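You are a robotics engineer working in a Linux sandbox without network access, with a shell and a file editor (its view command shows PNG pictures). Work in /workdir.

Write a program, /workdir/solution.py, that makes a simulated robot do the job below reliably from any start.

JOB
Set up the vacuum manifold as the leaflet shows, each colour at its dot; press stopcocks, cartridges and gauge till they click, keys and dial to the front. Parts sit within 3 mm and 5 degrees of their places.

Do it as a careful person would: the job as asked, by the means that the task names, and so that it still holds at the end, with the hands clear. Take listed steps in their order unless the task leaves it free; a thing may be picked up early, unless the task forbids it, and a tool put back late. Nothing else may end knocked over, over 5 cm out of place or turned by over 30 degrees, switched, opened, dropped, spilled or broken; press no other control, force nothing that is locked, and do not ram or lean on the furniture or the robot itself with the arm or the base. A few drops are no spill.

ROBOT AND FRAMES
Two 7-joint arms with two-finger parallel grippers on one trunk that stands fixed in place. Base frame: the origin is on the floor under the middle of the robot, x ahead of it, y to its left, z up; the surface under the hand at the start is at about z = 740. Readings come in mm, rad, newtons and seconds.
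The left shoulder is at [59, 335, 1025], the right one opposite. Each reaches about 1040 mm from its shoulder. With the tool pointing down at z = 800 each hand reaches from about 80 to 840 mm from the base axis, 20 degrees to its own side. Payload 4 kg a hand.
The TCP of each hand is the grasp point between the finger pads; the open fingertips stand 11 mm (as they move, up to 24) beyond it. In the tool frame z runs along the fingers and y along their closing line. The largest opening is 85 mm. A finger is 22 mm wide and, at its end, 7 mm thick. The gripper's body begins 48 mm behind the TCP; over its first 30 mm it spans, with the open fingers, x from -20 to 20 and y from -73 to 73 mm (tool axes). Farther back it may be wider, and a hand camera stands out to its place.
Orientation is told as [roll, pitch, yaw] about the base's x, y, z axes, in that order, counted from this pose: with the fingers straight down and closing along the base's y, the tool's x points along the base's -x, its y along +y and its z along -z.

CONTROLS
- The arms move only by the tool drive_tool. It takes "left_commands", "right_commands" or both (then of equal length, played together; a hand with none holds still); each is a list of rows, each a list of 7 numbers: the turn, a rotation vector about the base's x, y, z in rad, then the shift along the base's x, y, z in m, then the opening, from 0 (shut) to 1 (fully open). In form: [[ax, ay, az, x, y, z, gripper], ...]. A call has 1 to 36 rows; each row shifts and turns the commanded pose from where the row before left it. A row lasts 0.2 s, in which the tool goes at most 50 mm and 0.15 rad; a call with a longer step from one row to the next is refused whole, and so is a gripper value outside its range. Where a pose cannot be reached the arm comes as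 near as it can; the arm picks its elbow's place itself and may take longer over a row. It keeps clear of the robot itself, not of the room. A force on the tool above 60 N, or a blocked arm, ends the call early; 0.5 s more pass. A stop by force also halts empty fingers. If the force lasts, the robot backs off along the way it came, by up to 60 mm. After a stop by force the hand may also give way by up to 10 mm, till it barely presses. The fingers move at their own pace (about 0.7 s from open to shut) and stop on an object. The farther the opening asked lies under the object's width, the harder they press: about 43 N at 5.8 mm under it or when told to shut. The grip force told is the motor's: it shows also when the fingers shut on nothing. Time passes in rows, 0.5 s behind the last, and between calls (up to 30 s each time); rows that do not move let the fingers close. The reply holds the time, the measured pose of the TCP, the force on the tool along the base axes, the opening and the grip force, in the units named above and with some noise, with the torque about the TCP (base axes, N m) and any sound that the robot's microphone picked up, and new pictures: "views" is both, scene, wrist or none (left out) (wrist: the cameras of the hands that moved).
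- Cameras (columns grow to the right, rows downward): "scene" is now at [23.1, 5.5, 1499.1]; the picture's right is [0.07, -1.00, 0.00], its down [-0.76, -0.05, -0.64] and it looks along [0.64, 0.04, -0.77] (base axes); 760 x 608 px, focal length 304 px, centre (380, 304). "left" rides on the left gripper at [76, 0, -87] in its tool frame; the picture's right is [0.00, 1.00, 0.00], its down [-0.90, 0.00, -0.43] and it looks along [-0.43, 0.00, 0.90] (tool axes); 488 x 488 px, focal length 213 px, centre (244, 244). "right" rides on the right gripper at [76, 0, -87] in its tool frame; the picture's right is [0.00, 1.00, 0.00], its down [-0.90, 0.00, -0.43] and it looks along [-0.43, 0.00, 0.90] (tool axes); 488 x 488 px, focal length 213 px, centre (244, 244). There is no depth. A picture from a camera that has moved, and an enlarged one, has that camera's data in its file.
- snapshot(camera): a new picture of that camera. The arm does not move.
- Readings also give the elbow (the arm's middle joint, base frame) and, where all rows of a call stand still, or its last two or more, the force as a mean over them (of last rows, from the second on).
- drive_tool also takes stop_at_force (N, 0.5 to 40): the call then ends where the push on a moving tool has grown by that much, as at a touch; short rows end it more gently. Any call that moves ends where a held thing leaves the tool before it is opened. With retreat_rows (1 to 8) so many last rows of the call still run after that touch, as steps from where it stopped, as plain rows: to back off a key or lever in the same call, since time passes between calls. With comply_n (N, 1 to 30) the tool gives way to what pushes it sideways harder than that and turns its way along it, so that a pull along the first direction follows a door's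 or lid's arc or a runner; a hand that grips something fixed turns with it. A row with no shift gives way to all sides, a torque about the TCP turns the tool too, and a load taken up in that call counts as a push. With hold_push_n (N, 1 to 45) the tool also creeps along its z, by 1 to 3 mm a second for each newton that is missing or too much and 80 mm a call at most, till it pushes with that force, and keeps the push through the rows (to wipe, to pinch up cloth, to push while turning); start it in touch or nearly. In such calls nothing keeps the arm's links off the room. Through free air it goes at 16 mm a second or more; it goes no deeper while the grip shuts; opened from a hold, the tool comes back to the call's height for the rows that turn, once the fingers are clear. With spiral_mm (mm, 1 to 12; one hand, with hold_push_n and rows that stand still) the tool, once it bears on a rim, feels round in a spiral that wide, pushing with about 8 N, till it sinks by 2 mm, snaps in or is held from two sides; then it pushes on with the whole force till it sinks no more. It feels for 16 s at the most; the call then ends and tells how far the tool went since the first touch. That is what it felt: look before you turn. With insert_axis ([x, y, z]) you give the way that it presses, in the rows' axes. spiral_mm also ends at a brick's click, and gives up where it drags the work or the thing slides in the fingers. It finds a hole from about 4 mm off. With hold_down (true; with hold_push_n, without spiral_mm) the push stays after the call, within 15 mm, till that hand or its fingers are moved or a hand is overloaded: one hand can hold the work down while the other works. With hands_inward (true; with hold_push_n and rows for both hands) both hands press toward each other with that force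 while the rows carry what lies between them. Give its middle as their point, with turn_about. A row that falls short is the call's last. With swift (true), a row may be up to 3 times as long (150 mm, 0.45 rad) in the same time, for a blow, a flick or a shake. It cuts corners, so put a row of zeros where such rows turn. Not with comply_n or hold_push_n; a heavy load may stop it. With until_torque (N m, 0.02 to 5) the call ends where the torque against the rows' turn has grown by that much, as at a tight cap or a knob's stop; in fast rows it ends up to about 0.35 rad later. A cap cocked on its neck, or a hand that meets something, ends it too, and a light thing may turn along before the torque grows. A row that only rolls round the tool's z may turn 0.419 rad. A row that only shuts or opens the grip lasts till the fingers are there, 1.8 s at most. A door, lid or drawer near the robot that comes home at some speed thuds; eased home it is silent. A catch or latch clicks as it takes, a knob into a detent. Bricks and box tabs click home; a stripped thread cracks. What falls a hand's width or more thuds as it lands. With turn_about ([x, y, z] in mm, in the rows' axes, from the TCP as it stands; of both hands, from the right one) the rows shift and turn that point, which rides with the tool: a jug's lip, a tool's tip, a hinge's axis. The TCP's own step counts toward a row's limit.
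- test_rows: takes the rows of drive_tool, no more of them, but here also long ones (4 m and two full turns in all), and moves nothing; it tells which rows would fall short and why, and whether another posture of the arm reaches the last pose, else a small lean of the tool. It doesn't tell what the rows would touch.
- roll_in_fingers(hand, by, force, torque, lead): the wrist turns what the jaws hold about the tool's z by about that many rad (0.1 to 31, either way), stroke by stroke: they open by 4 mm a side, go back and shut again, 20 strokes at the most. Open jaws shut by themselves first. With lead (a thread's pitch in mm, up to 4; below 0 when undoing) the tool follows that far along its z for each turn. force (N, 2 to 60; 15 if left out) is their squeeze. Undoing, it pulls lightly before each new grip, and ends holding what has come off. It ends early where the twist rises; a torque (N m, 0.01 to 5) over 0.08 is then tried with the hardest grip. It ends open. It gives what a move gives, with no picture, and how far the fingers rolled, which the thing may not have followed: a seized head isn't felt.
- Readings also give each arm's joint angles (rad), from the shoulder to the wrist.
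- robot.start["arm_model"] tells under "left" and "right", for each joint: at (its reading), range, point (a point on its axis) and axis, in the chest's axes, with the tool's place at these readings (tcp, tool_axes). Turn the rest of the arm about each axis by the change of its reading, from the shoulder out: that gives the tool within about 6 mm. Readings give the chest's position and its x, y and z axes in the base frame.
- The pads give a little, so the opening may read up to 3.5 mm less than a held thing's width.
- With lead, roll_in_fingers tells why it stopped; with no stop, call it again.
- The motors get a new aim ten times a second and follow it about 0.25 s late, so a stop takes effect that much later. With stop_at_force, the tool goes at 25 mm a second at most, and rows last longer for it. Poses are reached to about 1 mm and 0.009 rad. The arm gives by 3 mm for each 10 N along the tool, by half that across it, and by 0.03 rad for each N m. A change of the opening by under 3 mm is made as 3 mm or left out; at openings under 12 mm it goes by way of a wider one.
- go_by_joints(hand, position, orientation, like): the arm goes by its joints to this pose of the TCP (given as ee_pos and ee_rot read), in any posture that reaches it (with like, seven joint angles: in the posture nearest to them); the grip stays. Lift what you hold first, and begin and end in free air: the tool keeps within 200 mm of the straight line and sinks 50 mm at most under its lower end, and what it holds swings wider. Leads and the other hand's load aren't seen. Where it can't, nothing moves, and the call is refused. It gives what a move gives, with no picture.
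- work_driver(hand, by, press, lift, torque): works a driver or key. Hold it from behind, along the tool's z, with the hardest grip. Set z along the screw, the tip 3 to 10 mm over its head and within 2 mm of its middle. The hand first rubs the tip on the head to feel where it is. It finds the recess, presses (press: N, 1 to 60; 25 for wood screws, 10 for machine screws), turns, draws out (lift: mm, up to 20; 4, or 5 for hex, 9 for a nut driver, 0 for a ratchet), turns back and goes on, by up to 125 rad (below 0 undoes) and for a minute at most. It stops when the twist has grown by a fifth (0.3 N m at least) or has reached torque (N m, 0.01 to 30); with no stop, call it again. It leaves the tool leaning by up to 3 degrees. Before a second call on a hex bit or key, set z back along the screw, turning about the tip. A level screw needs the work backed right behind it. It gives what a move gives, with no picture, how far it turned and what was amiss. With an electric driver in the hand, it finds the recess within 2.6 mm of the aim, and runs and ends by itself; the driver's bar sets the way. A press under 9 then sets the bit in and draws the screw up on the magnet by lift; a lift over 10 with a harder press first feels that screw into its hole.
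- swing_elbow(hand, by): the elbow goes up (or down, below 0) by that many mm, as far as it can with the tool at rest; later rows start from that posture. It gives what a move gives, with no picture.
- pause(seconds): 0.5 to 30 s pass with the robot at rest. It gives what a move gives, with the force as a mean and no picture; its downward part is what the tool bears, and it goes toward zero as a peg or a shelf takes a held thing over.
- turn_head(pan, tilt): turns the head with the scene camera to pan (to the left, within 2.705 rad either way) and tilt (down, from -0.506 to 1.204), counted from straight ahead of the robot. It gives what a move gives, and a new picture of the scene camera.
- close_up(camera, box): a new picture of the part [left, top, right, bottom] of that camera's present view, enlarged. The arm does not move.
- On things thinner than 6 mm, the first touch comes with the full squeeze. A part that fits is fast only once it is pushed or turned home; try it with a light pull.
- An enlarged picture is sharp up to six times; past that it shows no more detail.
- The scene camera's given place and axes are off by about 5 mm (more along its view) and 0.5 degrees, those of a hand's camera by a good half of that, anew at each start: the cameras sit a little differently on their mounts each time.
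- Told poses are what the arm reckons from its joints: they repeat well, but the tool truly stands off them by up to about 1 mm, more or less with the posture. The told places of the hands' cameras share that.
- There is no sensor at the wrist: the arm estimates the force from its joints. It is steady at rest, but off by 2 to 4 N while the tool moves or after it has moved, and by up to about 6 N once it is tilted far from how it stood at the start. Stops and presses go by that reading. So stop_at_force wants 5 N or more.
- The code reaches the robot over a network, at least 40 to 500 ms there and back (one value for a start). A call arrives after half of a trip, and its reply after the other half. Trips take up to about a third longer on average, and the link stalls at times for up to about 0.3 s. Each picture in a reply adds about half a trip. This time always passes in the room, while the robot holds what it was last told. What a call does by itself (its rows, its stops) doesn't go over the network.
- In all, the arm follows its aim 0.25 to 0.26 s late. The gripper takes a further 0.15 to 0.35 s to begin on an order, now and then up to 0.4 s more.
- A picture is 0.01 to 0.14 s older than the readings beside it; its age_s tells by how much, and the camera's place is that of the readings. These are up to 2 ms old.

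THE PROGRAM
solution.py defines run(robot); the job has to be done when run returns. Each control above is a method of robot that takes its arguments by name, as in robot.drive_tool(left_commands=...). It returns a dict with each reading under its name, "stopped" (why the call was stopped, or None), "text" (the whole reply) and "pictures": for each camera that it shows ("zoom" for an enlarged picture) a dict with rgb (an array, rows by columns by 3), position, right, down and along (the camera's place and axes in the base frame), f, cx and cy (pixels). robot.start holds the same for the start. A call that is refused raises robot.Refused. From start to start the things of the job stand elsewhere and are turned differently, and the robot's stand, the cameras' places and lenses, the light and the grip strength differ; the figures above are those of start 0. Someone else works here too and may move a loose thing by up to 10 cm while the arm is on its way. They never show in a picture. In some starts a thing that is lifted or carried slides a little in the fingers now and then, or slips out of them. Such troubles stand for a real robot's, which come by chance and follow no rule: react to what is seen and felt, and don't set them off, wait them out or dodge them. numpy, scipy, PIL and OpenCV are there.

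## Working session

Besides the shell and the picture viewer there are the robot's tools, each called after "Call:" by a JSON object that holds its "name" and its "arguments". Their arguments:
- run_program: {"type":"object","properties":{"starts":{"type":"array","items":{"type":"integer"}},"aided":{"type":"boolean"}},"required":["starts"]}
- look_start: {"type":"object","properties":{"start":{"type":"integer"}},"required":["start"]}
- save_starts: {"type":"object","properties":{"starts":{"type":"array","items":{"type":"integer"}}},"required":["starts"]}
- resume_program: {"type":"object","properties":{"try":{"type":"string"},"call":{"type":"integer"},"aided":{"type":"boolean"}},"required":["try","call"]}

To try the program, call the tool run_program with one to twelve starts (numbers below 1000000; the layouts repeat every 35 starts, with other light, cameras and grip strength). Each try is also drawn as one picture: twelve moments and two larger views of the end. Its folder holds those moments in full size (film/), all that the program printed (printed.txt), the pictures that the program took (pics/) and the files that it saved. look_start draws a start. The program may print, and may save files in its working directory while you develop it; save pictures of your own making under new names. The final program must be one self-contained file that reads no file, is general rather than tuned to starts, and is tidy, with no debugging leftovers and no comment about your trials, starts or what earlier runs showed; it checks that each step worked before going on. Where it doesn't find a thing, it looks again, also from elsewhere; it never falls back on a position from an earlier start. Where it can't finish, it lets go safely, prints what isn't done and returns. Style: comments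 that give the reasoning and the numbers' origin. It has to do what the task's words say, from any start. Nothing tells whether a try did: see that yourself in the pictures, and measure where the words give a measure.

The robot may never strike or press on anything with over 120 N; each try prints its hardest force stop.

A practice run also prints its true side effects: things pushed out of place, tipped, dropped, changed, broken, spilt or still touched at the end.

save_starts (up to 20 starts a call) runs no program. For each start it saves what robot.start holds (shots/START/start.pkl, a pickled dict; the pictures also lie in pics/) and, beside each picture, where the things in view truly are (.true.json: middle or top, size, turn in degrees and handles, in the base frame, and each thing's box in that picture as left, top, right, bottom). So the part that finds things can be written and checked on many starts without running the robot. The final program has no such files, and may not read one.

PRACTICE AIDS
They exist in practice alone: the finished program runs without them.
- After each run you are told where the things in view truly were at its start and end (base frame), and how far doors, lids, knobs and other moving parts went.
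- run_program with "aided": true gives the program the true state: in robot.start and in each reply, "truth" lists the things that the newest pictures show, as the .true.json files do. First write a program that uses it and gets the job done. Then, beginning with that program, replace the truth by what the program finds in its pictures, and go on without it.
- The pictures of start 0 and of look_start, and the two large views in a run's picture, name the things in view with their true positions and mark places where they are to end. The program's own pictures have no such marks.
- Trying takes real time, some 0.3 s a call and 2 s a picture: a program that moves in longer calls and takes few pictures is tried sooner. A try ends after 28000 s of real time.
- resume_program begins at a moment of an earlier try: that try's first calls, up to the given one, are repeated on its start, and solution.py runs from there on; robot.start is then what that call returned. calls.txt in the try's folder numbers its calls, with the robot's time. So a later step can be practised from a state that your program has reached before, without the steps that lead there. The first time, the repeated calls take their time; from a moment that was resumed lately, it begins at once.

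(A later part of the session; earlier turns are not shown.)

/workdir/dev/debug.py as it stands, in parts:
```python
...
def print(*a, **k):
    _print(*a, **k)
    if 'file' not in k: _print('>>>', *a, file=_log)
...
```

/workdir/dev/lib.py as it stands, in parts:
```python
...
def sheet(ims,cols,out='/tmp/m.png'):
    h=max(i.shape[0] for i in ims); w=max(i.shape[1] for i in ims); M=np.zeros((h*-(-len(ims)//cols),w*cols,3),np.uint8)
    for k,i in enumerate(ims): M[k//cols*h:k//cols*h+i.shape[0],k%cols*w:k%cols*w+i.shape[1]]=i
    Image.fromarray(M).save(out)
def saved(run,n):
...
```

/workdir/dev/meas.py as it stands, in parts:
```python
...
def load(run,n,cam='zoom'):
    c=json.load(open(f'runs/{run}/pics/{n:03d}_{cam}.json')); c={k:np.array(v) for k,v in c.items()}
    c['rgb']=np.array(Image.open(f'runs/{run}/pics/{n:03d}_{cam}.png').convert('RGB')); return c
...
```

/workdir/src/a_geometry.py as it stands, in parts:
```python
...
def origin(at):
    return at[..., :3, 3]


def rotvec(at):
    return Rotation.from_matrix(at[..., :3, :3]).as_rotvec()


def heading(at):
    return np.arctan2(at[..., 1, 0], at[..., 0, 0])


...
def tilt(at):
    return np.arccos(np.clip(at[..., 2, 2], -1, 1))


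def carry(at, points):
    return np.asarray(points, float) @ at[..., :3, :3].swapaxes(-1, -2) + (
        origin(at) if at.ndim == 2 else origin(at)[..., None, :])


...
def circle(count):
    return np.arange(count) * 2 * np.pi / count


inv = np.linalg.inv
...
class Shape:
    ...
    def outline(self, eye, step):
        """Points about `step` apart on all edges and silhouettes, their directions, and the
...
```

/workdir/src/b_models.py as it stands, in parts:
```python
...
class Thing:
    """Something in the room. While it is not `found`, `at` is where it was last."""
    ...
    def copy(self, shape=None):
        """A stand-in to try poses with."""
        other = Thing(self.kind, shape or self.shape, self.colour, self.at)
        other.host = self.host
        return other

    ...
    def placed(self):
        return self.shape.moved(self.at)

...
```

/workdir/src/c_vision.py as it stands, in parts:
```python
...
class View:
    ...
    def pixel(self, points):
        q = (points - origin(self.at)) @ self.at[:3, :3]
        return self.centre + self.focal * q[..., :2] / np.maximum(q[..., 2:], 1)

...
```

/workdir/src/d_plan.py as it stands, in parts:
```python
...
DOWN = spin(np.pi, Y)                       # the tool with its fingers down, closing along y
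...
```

```bash
cd /workdir; cat dev/lib.py; ls runs/035*/ov | grep -E "^(69|70|71|72)"
```

```text
import sys,glob
sys.path.insert(0,'/workdir/dev')
for f in sorted(glob.glob('/workdir/src/*.py')): exec(compile(open(f).read(),f,'exec'))
from PIL import Image
np.set_printoptions(precision=2,suppress=True,linewidth=200)
def toolpose(r,h): return pose(r[h+'_ee_pos'],Rotation.from_euler('xyz',r[h+'_ee_rot']).as_rotvec())@spin(np.pi,Y)
def handshape(r,h): w=r[h+'_grip_width']; return (fingers_shape(w)+wrist_shape(w)).moved(toolpose(r,h))
LAB=RGB.copy(); LAB[PAINT['glass']]=(0,255,255); LAB[PAINT['grey']]=(150,150,200); LAB[PAINT['any']]=(255,0,255); LAB[PAINT['white']]=255; LAB[PAINT['black']]=0
def drawn(view,things,scale=1,others=None):
    im=cv2.resize(np.clip(view.rgb,0,255).astype(np.uint8),None,fx=scale,fy=scale,interpolation=cv2.INTER_CUBIC)
    for t in things:
        if not t.known: continue
        rest=union([view.blind]+[u.placed for u in things if u is not t and u.known])
        P=carry(t.at,edges(view,t,rest,3).points)
        for p in view.pixel(P): cv2.circle(im,tuple(np.round((p+.5)*scale-.5).astype(int)),1,(255,0,255),-1)
    return im
def sheet(ims,cols,out='/tmp/m.png'):
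    h=max(i.shape[0] for i in ims); w=max(i.shape[1] for i in ims); M=np.zeros((h*-(-len(ims)//cols),w*cols,3),np.uint8)
    for k,i in enumerate(ims): M[k//cols*h:k//cols*h+i.shape[0],k%cols*w:k%cols*w+i.shape[1]]=i
    Image.fromarray(M).save(out)
def saved(run,n):
    "the view and the room as they were at call n of a run"
    import pickle
    d=pickle.load(open(glob.glob(f'/workdir/runs/{run}*/ov/{n:03d}.pkl')[0],'rb'))
    class Rb: Refused=Exception; start=pickle.load(open('/workdir/shots/0/start.pkl','rb'))
    room=Room(Link(Rb)); cam=Camera(3,.3); cam.mount,cam.gain=d['mount'],d['gain']
    for t,(at,h) in zip(room.things,d['things']): t.found=at is not None and at[2,3]>0; t.at=np.eye(4) if at is None else at; t.host=None if h is None else room.things[h]
    room.tools=d['tools']; room.table=d.get('table',np.array([(170,-540),(960,800.)])); room.by={t.name:t for t in room.things}
    return View(dict(d['picture'],rgb=cv2.imdecode(d['picture']['rgb'],1)),cam,Shape(*d['blind'])).balance(room.solids()),room
692.jpg
692.pkl
699.jpg
699.pkl
701.jpg
701.pkl
705.jpg
705.pkl
708.jpg
708.pkl
712.jpg
712.pkl
722.jpg
722.pkl
724.jpg
724.pkl
726.jpg
726.pkl
```

```bash
cd /workdir; cat > /tmp/a.py <<'E'
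import sys
sys.path.insert(0,'/workdir/dev')
from lib import *
ims=[]
for n in (705,708,712,722,730,753):
    v,room=saved('035',n)
    im=np.clip(v.rgb,0,255).astype(np.uint8).copy()
    hand=Thing('hand',v.blind[:4],at=np.eye(4))
    P,_,_=v.blind[:4].outline(origin(v.at),1.5)
    for p in v.pixel(P): cv2.circle(im,tuple(np.round(p).astype(int).tolist()),1,(0,255,255),-1)
    t=room.by['yellow cartridge']
    P,_,_=t.placed.outline(origin(v.at),1.5)
    for p in v.pixel(P): cv2.circle(im,tuple(np.round(p).astype(int).tolist()),1,(255,0,255),-1)
    ims.append(cv2.resize(im,(488,488)))
    print(n,room.tools[1].round(2)[:3], im.shape)
sheet(ims,3)
E
python3 /tmp/a.py
```

```text
705 [[  -0.01    1.      0.01  651.3 ]
 [   0.86    0.01   -0.5  -255.9 ]
 [  -0.5    -0.     -0.86  789.9 ]] (488, 488, 3)
708 [[  0.76  -0.47  -0.45 383.8 ]
 [ -0.41  -0.88   0.23  99.9 ]
 [ -0.5    0.    -0.86 959.1 ]] (488, 488, 3)
712 [[  0.77  -0.47  -0.44 385.2 ]
 [ -0.4   -0.88   0.23 101.1 ]
 [ -0.5   -0.    -0.87 915.5 ]] (488, 488, 3)
722 [[  0.77  -0.47  -0.44 385.5 ]
 [ -0.41  -0.88   0.24 100.4 ]
 [ -0.5   -0.    -0.87 959.3 ]] (488, 488, 3)
730 [[  0.76  -0.48  -0.44 370.9 ]
 [ -0.41  -0.88   0.24 103.2 ]
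 [ -0.5   -0.    -0.86 915.9 ]] (488, 488, 3)
753 [[   0.      1.     -0.    655.4 ]
 [   0.86   -0.     -0.5  -253.3 ]
 [  -0.5    -0.     -0.86  805.6 ]] (488, 488, 3)
```

View /tmp/m.png

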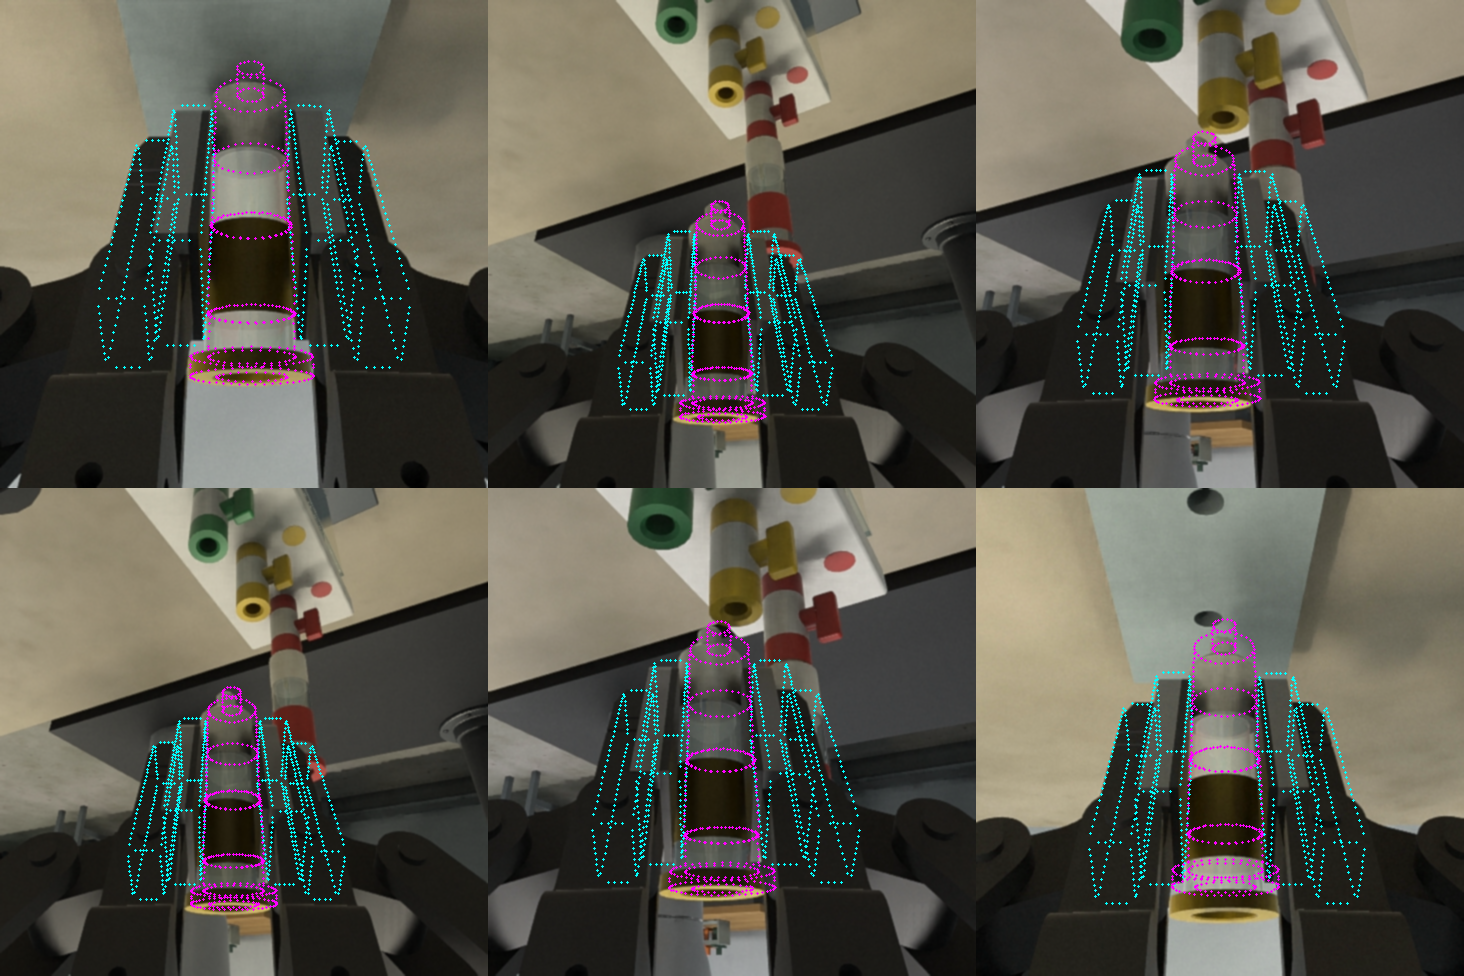

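```bash
cd /workdir; cat > /tmp/a.py <<'E'
import sys
sys.path.insert(0,'/workdir/dev')
from lib import *
for n in (699,701,705,708,712,722,724,726,730,732,737,748,753):
    v,room=saved('035',n)
    rel=inv(room.tools[1])@v.told
    print(n,origin(rel).round(2),np.degrees(rotvec(rel)).round(2), v.focal, v.centre, origin(v.camera.mount).round(2))
E
python3 /tmp/a.py; cat runs/035*/pics/708*.json; ls runs/035*/pics | grep -E "^70"
```

```text
699 [ 75.4   -0.28 -85.92] [-20.   -19.9   88.39] 212.7 [243.5 243.5] [-2.04 -0.05  1.57]
701 [ 77.16   0.35 -87.07] [-19.94 -20.03  88.4 ] 640.7 [249.5 324.8] [-2.04 -0.05  1.57]
705 [ 77.66   0.31 -86.84] [-20.04 -20.04  88.35] 640.7 [246.5  47.7] [-2.04 -0.05  1.57]
708 [ 76.43  -1.14 -86.62] [-19.98 -19.93  88.4 ] 436.1 [225.  194.3] [-2.04 -0.05  1.57]
712 [ 76.59  -1.17 -86.48] [-20.05 -20.01  88.41] 543.4 [219.2 124.7] [-2.04 -0.05  1.57]
722 [ 76.08  -0.85 -86.31] [-19.96 -20.02  88.38] 439.8 [224.9 193.9] [-2.04 -0.05  1.57]
724 [ 76.66  -0.69 -86.3 ] [-20.21 -20.14  88.45] 212.7 [243.5 243.5] [-2.04 -0.05  1.57]
726 [ 76.46  -1.04 -86.49] [-19.95 -20.02  88.45] 439.8 [224.9 193.9] [-2.04 -0.05  1.57]
730 [ 76.2   -1.3  -86.22] [-19.95 -20.04  88.43] 540.6 [220.6 126.6] [-2.04 -0.05  1.57]
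732 [ 76.66  -1.04 -86.4 ] [-20.04 -20.03  88.41] 455.3 [224.2 183.6] [-2.04 -0.05  1.57]
737 [ 76.58  -1.14 -86.77] [-20.08 -20.01  88.34] 576.7 [219.1 129.6] [-2.04 -0.05  1.57]
748 [ 77.23   0.26 -86.94] [-19.9  -19.96  88.38] 529.6 [246.  158.8] [-2.04 -0.05  1.57]
753 [ 77.34   0.4  -87.26] [-20.02 -20.03  88.42] 567.2 [244.8 135.5] [-2.04 -0.05  1.57]
{"position": [706.2, -89.0, 962.7], "right": [-0.9016, -0.4326, 0.0004], "down": [-0.4238, 0.883, -0.2023], "along": [0.0872, -0.1824, -0.9793], "f": 212.7, "cx": 244.0, "cy": 244.0, "age_s": 0.041}700_left.json
700_left.png
702_zoom.json
702_zoom.png
704_left.json
704_left.png
706_zoom.json
706_zoom.png
708_left.json
708_left.png
```

```bash
cd /workdir; ls runs; for d in runs/02[3-9]* runs/03*; do echo $d $(grep -c "| err" $d/log.txt) $(ls $d/ov/*.pkl 2>/dev/null | wc -l); done; df -h /workdir | tail -1
```

```text
002_start0
003_start0
004_start0
005_start0
006_start0
007_start0
008_start0
009_start0
010_start0
011_start3
012_start1
012_start12
012_start14
012_start18
012_start2
012_start5
012_start9
013_start0
014_start0
015_start0
016_start0
017_start0
018_start0
019_start0
020_start0
021_start0
022_start0
022_start1
022_start2
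022_start3
023_start17
023_start3
023_start4
023_start7
023_start8
023_start9
025_start8
026_start8
027_start0
028_start2
029_start9
030_start8
031_start0
032_start0
033_start1
034_start1
035_start1
runs/023_start17 8 7
runs/023_start3 262 119
runs/023_start4 192 91
runs/023_start7 255 124
runs/023_start8 179 87
runs/023_start9 272 146
runs/025_start8 235 124
runs/026_start8 0 4
runs/027_start0 0 5
runs/028_start2 0 5
runs/029_start9 0 5
runs/030_start8 0 5
runs/031_start0 26 24
runs/032_start0 0 50
runs/033_start1 42 13
runs/034_start1 149 174
runs/035_start1 363 239
/dev/vda        252G  3.4G   78G   5% /
```

```bash
cd /workdir; cat > /tmp/a.py <<'E'
import sys,pickle,re
sys.path.insert(0,'/workdir/dev')
from lib import *
d=glob.glob('/workdir/runs/035*')[0]
log=open(d+'/log.txt').read()
cam={int(m[1]):m[2] for m in re.finditer(r"^(\d+) \w+ \{'camera': '(\w+)'",log,re.M)}
for n,c in sorted(cam.items()):
    if c=='scene' or n>330: continue
    try: s=pickle.load(open(f'{d}/ov/{n:03d}.pkl','rb'))
    except Exception: continue
    tool=s['tools'][c=='right']; p=s['picture']
    rel=carry(inv(tool),np.array(p['position'],float))
    print(n,c,'tool',origin(tool).round(),'yaw',np.degrees(heading(tool)).round(),'tilt',np.degrees(tilt(tool@DOWN)).round(),'rel',(rel-(76,0,-87)).round(1),'world',(np.array(p['position'])-carry(tool,np.array([76,0,-87.]))).round(1))
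E
python3 /tmp/a.py
```

```text
15 left tool [474.  57. 900.] yaw -108.0 tilt 15.0 rel [-0.  -0.3  0.5] world [ 0.2  0.  -0.6]
17 left tool [474. 108. 900.] yaw -32.0 tilt 15.0 rel [ 0.7 -0.3  0.4] world [ 0.7 -0.1 -0.5]
19 left tool [474.  58. 900.] yaw 44.0 tilt 15.0 rel [ 1.2 -0.   0.4] world [ 0.8  0.9 -0.4]
22 right tool [424.  58. 900.] yaw -25.0 tilt 15.0 rel [ 0.1 -1.1  1. ] world [ 0.7  1.1 -0.7]
24 right tool [474. 108. 900.] yaw 51.0 tilt 0.0 rel [ 1.2 -0.5  0.3] world [ 0.4  1.2 -0.3]
27 right tool [375. 108. 900.] yaw 126.0 tilt 0.0 rel [1.1 0.9 0.6] world [ 0.1  1.4 -0.6]
36 left tool [710. 160. 827.] yaw -120.0 tilt 8.0 rel [-0.2  0.1  0.1] world [ 0.   0.2 -0.1]
39 left tool [708. 165. 829.] yaw 90.0 tilt 7.0 rel [0.4 0.8 0.2] world [ 0.8  0.4 -0.2]
44 left tool [709. 162. 794.] yaw 90.0 tilt 8.0 rel [0.7 0.4 0.6] world [ 0.4  0.6 -0.7]
58 left tool [638. 201. 809.] yaw -18.0 tilt 15.0 rel [ 0.5 -0.3  0.5] world [ 0.4  0.2 -0.7]
60 left tool [570. 145. 826.] yaw 71.0 tilt 8.0 rel [0.7 0.5 0.1] world [ 0.7  0.5 -0.2]
62 left tool [623. 149. 830.] yaw 71.0 tilt 8.0 rel [0.7 1.4 0.3] world [ 1.6  0.2 -0.4]
67 left tool [623. 148. 794.] yaw 71.0 tilt 8.0 rel [0.8 0.2 0.3] world [ 0.4  0.6 -0.4]
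70 left tool [343. 104. 848.] yaw -28.0 tilt 8.0 rel [ 0.6 -0.4  0.6] world [ 0.6  0.1 -0.7]
74 left tool [343. 105. 837.] yaw -28.0 tilt 7.0 rel [0.5 0.  0.5] world [ 0.4 -0.2 -0.6]
84 left tool [340. 100. 887.] yaw -40.0 tilt 15.0 rel [ 0.1 -0.4  0.3] world [ 0.3  0.3 -0.4]
86 left tool [530. 248. 827.] yaw 90.0 tilt 7.0 rel [0.3 0.3 0.5] world [ 0.3  0.2 -0.5]
88 left tool [581. 249. 829.] yaw 90.0 tilt 7.0 rel [0.5 0.4 0.2] world [ 0.4  0.4 -0.3]
93 left tool [581. 250. 795.] yaw 90.0 tilt 8.0 rel [0.7 0.2 0.7] world [ 0.2  0.6 -0.8]
96 left tool [411. 110. 848.] yaw 17.0 tilt 8.0 rel [ 0.9 -0.3  0.4] world [ 0.7  0.5 -0.5]
100 left tool [411. 110. 837.] yaw 17.0 tilt 8.0 rel [ 0.4 -0.1  0.4] world [ 0.4  0.2 -0.4]
106 left tool [407. 151. 846.] yaw -34.0 tilt 15.0 rel [ 0.5 -0.5  0. ] world [ 0.7  0.2 -0.2]
108 left tool [756. 100. 866.] yaw -150.0 tilt 30.0 rel [-0.   0.2  0.6] world [ 0.2  0.3 -0.5]
110 left tool [749.  96. 831.] yaw -160.0 tilt 30.0 rel [0.4 0.5 0.8] world [-0.1  0.5 -0.9]
116 left tool [748.  98. 794.] yaw -165.0 tilt 30.0 rel [-0.1  0.1  0.6] world [ 0.4  0.2 -0.5]
119 left tool [381. 108. 847.] yaw 2.0 tilt 30.0 rel [ 0.4  0.1 -0.3] world [ 0.5 -0.1  0. ]
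124 left tool [380. 107. 837.] yaw 2.0 tilt 30.0 rel [ 0.7 -0.5  0.3] world [ 0.4  0.5 -0.6]
132 left tool [374. 100. 887.] yaw -36.0 tilt 15.0 rel [ 0.2 -0.1  0.5] world [ 0.1  0.  -0.6]
134 left tool [575.  65. 826.] yaw -45.0 tilt 0.0 rel [0.5 0.1 0.8] world [ 0.3 -0.4 -0.8]
136 left tool [623. 114. 828.] yaw -45.0 tilt 0.0 rel [0.5 0.1 0.1] world [ 0.3 -0.4 -0.1]
142 left tool [623. 113. 792.] yaw -43.0 tilt 0.0 rel [ 0.5 -0.5  0.4] world [ 0.7  0.  -0.4]
145 left tool [476. 111. 846.] yaw -118.0 tilt 0.0 rel [ 0.  -0.1  0.6] world [ 0.1 -0.1 -0.6]
149 left tool [474. 110. 835.] yaw -118.0 tilt 0.0 rel [ 0.  -0.4 -0.4] world [ 0.4 -0.2  0.4]
155 left tool [476.  54. 846.] yaw 32.0 tilt 15.0 rel [0.7 0.2 0.3] world [ 0.6  0.2 -0.5]
158 right tool [512. -89. 826.] yaw -30.0 tilt 0.0 rel [ 0.2 -0.8  0.5] world [ 0.6  0.6 -0.5]
160 right tool [562. -40. 828.] yaw 15.0 tilt 0.0 rel [ 1.  -0.9  0.3] world [ 0.7  1.2 -0.3]
163 right tool [562. -40. 793.] yaw 15.0 tilt 0.0 rel [ 1.2 -0.8  0.6] world [ 0.9  1.1 -0.6]
166 right tool [442. 107. 853.] yaw 17.0 tilt 0.0 rel [ 0.6 -0.8  0.8] world [ 0.3  0.9 -0.8]
169 right tool [441. 106. 835.] yaw 17.0 tilt 0.0 rel [ 1.1 -0.9  0.3] world [ 0.8  1.2 -0.3]
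175 right tool [442. 103. 887.] yaw 49.0 tilt 15.0 rel [ 1.3 -0.5  0.3] world [ 0.4  1.2 -0.7]
178 left tool [528. 400. 875.] yaw 11.0 tilt 0.0 rel [ 0.7 -0.5  0.2] world [ 0.6  0.6 -0.2]
180 left tool [529. 349. 842.] yaw 11.0 tilt 0.0 rel [ 0.6 -0.2  0.7] world [ 0.6  0.3 -0.7]
184 left tool [530. 349. 804.] yaw 11.0 tilt 0.0 rel [ 0.6 -0.2  0.6] world [ 0.6  0.3 -0.6]
187 left tool [428. 108. 893.] yaw 2.0 tilt 0.0 rel [ 1.  -0.4  1. ] world [ 1.   0.4 -1. ]
190 left tool [428. 108. 829.] yaw 2.0 tilt 0.0 rel [ 0.9 -0.3  0.6] world [ 0.9  0.3 -0.6]
198 left tool [478. 103. 928.] yaw -32.0 tilt 15.0 rel [ 0.4 -0.4  0.5] world [ 0.4  0.2 -0.6]
200 left tool [527. 585. 894.] yaw 21.0 tilt 8.0 rel [0.6 0.1 0.3] world [ 0.6  0.1 -0.4]
202 left tool [530. 533. 791.] yaw 21.0 tilt 7.0 rel [ 0.6 -0.4  0.2] world [ 0.4  0.6 -0.3]
207 left tool [530. 533. 768.] yaw 22.0 tilt 7.0 rel [ 0.6 -0.   0.5] world [ 0.5  0.2 -0.6]
212 left tool [438. -47. 900.] yaw -178.0 tilt 7.0 rel [-0.3  0.2  0.2] world [ 0.3  0.2 -0.2]
214 left tool [424. 108. 867.] yaw -178.0 tilt 7.0 rel [-0.1  0.1  0.3] world [ 0.1  0.1 -0.3]
218 left tool [425. 108. 856.] yaw -178.0 tilt 7.0 rel [-0.1  0.3  0.8] world [ 0.2  0.3 -0.8]
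224 left tool [478. 104. 974.] yaw -32.0 tilt 15.0 rel [ 0.4 -0.3  0.7] world [ 0.3  0.1 -0.7]
227 right tool [ 460. -134.  824.] yaw -22.0 tilt 0.0 rel [-0.  -1.   0.6] world [ 0.3  0.9 -0.6]
229 right tool [ 462. -134.  817.] yaw -23.0 tilt 0.0 rel [ 0.3 -0.8  0.2] world [ 0.6  0.6 -0.2]
233 right tool [ 462. -134.  785.] yaw -22.0 tilt 0.0 rel [ 0.3 -1.   0.5] world [ 0.7  0.8 -0.5]
236 right tool [341. 105. 897.] yaw 91.0 tilt 0.0 rel [1.4 1.  0.4] world [ 1.   1.4 -0.4]
240 right tool [341. 105. 886.] yaw 91.0 tilt 0.0 rel [1.4 0.4 0.9] world [ 0.3  1.4 -0.9]
249 right tool [289.  95. 913.] yaw 57.0 tilt 15.0 rel [ 1.3 -0.   0.3] world [ 0.6  1.  -0.7]
251 right tool [475. -96. 825.] yaw -21.0 tilt 0.0 rel [ 0.6 -0.8  0.8] world [ 0.9  0.5 -0.8]
253 right tool [478. -95. 816.] yaw -24.0 tilt 0.0 rel [ 0.5 -1.   0.4] world [ 0.8  0.7 -0.4]
257 right tool [478. -95. 784.] yaw -22.0 tilt 0.0 rel [ 0.3 -1.2  0.4] world [ 0.7  1.  -0.4]
260 right tool [410. 109. 895.] yaw 91.0 tilt 0.0 rel [1.3 0.3 0.4] world [ 0.3  1.3 -0.4]
264 right tool [409. 108. 884.] yaw 91.0 tilt 0.0 rel [1.4 0.5 0.3] world [ 0.5  1.5 -0.3]
277 right tool [357.  97. 913.] yaw 51.0 tilt 15.0 rel [ 1.7 -0.4  0. ] world [ 0.7  1.5 -0.4]
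279 right tool [ 428. -162.  825.] yaw -21.0 tilt 0.0 rel [ 0.4 -0.7  0.7] world [ 0.6  0.5 -0.7]
281 right tool [ 431. -212.  816.] yaw -22.0 tilt 0.0 rel [ 0.5 -1.2  0.4] world [ 0.9  0.9 -0.4]
285 right tool [ 432. -211.  785.] yaw -22.0 tilt 0.0 rel [ 0.4 -1.3  0.4] world [ 0.9  1.  -0.4]
299 right tool [274. -24. 817.] yaw 123.0 tilt 15.0 rel [0.6 0.9 0.4] world [ 0.3  0.9 -0.6]
302 left tool [226. -20. 805.] yaw 7.0 tilt 45.0 rel [ 0.4 -0.3 -0.5] world [0.6 0.4 0.1]
304 left tool [250. -22. 792.] yaw 5.0 tilt 45.0 rel [ 0.6 -0.4  0.7] world [-0.1  0.4 -0.9]
308 left tool [248. -22. 767.] yaw 6.0 tilt 45.0 rel [ 0.7 -0.3  0.3] world [ 0.3  0.3 -0.7]
312 left tool [ 471. -114.  810.] yaw -125.0 tilt 45.0 rel [ 0.1 -0.1  0.1] world [-0.  -0.1 -0. ]
317 left tool [ 471. -112.  799.] yaw -125.0 tilt 45.0 rel [ 0.  -0.4  0.1] world [ 0.3 -0.3 -0.1]
323 left tool [ 466. -137.  824.] yaw -51.0 tilt 0.0 rel [ 0.2 -0.5  0.3] world [ 0.5  0.2 -0.3]
325 left tool [ 462. -131.  817.] yaw -51.0 tilt 0.0 rel [ 0.2 -0.4  0.5] world [ 0.4  0.1 -0.5]
329 left tool [ 463. -132.  785.] yaw -54.0 tilt 0.0 rel [ 0.2 -0.3  0.7] world [ 0.3 -0.  -0.7]
```

```bash
cd /workdir; cat > /tmp/a.py <<'E'
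import sys,pickle,re
sys.path.insert(0,'/workdir/dev')
from lib import *
for d in sorted(glob.glob('/workdir/runs/02[235]*')+glob.glob('/workdir/runs/03[25]*')):
    log=open(d+'/log.txt').read()
    cam={int(m[1]):m[2] for m in re.finditer(r"^(\d+) \w+ \{'camera': '(\w+)'",log,re.M)}
    for side in ('left','right'):
        T,P=[],[]
        for n,c in sorted(cam.items()):
            if c!=side: continue
            try: s=pickle.load(open(f'{d}/ov/{n:03d}.pkl','rb')); T.append(s['tools'][c=='right']); P.append(s['picture']['position'])
            except Exception: continue
        if len(T)<12: continue
        T,P=np.array(T),np.array(P,float)
        A=np.concatenate([np.tile(np.eye(3),(len(T),1,1)),T[:,:3,:3]],2).reshape(-1,6); y=(P-origin(T)).ravel()
        x=np.linalg.lstsq(A,y,rcond=None)[0]; r=(y-A@x).reshape(-1,3)
        # posture dependence
        B=np.c_[np.ones(len(T)),(origin(T)-origin(T).mean(0))/200]
        k=np.linalg.lstsq(B,r,rcond=None)[0]
        # from the first three only
        A3,y3=A[:9],y[:9]; x3=np.linalg.solve(A3.T@A3+np.diag([.06]*3+[0]*3),A3.T@y3)
        print(d[14:],side,len(T),'b',x[:3],'c',x[3:],'res',r.std(0),'after',(r-B@k).std(0),'first3',x3[:3])
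E
python3 /tmp/a.py
```

```text
022_start0 left 67 b [ 0.33 -0.33  0.02] c [ 76.38  -0.04 -86.56] res [0.17 0.16 0.2 ] after [0.17 0.15 0.19] first3 [ 0.14 -0.47 -0.39]
022_start0 right 34 b [ 1.3  -0.32 -0.13] c [ 76.33   0.02 -86.51] res [0.14 0.18 0.17] after [0.14 0.16 0.17] first3 [ 1.1  -0.5  -0.17]
022_start1 left 40 b [ 0.33  0.18 -0.17] c [ 76.3   -0.02 -86.77] res [0.2  0.2  0.18] after [0.19 0.19 0.17] first3 [ 0.23  0.07 -0.04]
022_start1 right 80 b [ 0.4   1.03 -0.11] c [ 76.32   0.04 -86.56] res [0.22 0.22 0.25] after [0.21 0.22 0.25] first3 [0.25 1.11 0.31]
022_start2 left 62 b [0.12 0.42 0.01] c [ 76.33   0.02 -86.57] res [0.19 0.13 0.21] after [0.19 0.13 0.2 ] first3 [0.13 0.38 0.01]
022_start2 right 19 b [-0.25  1.06 -0.22] c [ 76.32  -0.02 -86.64] res [0.16 0.19 0.15] after [0.15 0.18 0.13] first3 [-0.26  1.09  0.2 ]
023_start3 left 108 b [-0.46 -0.09 -0.08] c [ 76.33  -0.   -86.68] res [0.2  0.2  0.24] after [0.2  0.2  0.24] first3 [-0.46 -0.05 -0.09]
023_start4 left 74 b [-0.56  0.07 -0.09] c [ 76.34   0.01 -86.67] res [0.15 0.18 0.18] after [0.15 0.18 0.18] first3 [-0.44  0.08  0.13]
023_start4 right 16 b [-1.13 -0.52 -0.6 ] c [ 76.18  -0.11 -86.95] res [0.17 0.12 0.15] after [0.16 0.11 0.14] first3 [-1.1  -0.52 -0.29]
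023_start7 left 47 b [-0.06  0.53 -0.18] c [ 76.28  -0.06 -86.7 ] res [0.18 0.18 0.23] after [0.18 0.16 0.23] first3 [0.05 0.56 0.14]
023_start7 right 76 b [-0.9   1.2  -0.66] c [ 76.21  -0.03 -86.92] res [0.24 0.19 0.39] after [0.24 0.19 0.39] first3 [-1.01  1.11 -0.13]
023_start8 left 63 b [-0.43 -0.14 -0.15] c [ 76.35   0.01 -86.73] res [0.17 0.2  0.19] after [0.17 0.2  0.19] first3 [-0.38 -0.24  0.1 ]
023_start8 right 21 b [-0.74 -1.01 -0.42] c [ 76.4    0.12 -86.87] res [0.16 0.18 0.18] after [0.15 0.17 0.17] first3 [-0.76 -1.16 -0.2 ]
023_start9 left 96 b [-0.43 -0.28 -0.13] c [ 76.33   0.   -86.69] res [0.2  0.18 0.24] after [0.2  0.18 0.24] first3 [-0.44 -0.17  0.21]
023_start9 right 45 b [-0.5  -1.11 -0.12] c [ 76.37  -0.03 -86.48] res [0.21 0.19 0.25] after [0.19 0.19 0.24] first3 [-0.43 -1.08 -0.22]
025_start8 left 102 b [-0.44 -0.15 -0.13] c [ 76.33   0.   -86.69] res [0.19 0.2  0.21] after [0.19 0.2  0.2 ] first3 [-0.44 -0.19  0.1 ]
025_start8 right 20 b [-0.55 -0.97 -0.77] c [ 76.21   0.03 -87.15] res [0.15 0.18 0.25] after [0.14 0.17 0.24] first3 [-0.61 -0.9  -0.81]
032_start0 left 36 b [ 0.35 -0.3  -0.3 ] c [ 76.29   0.04 -86.81] res [0.21 0.2  0.31] after [0.19 0.19 0.3 ] first3 [-0.05  0.24 -0.28]
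035_start1 left 89 b [ 0.4   0.27 -0.03] c [ 76.29   0.02 -86.63] res [0.22 0.2  0.25] after [0.22 0.2  0.25] first3 [ 0.4   0.4  -0.02]
035_start1 right 143 b [ 0.4   1.   -0.28] c [ 76.36   0.03 -86.72] res [0.18 0.17 0.22] after [0.18 0.17 0.21] first3 [0.23 1.05 0.22]
```

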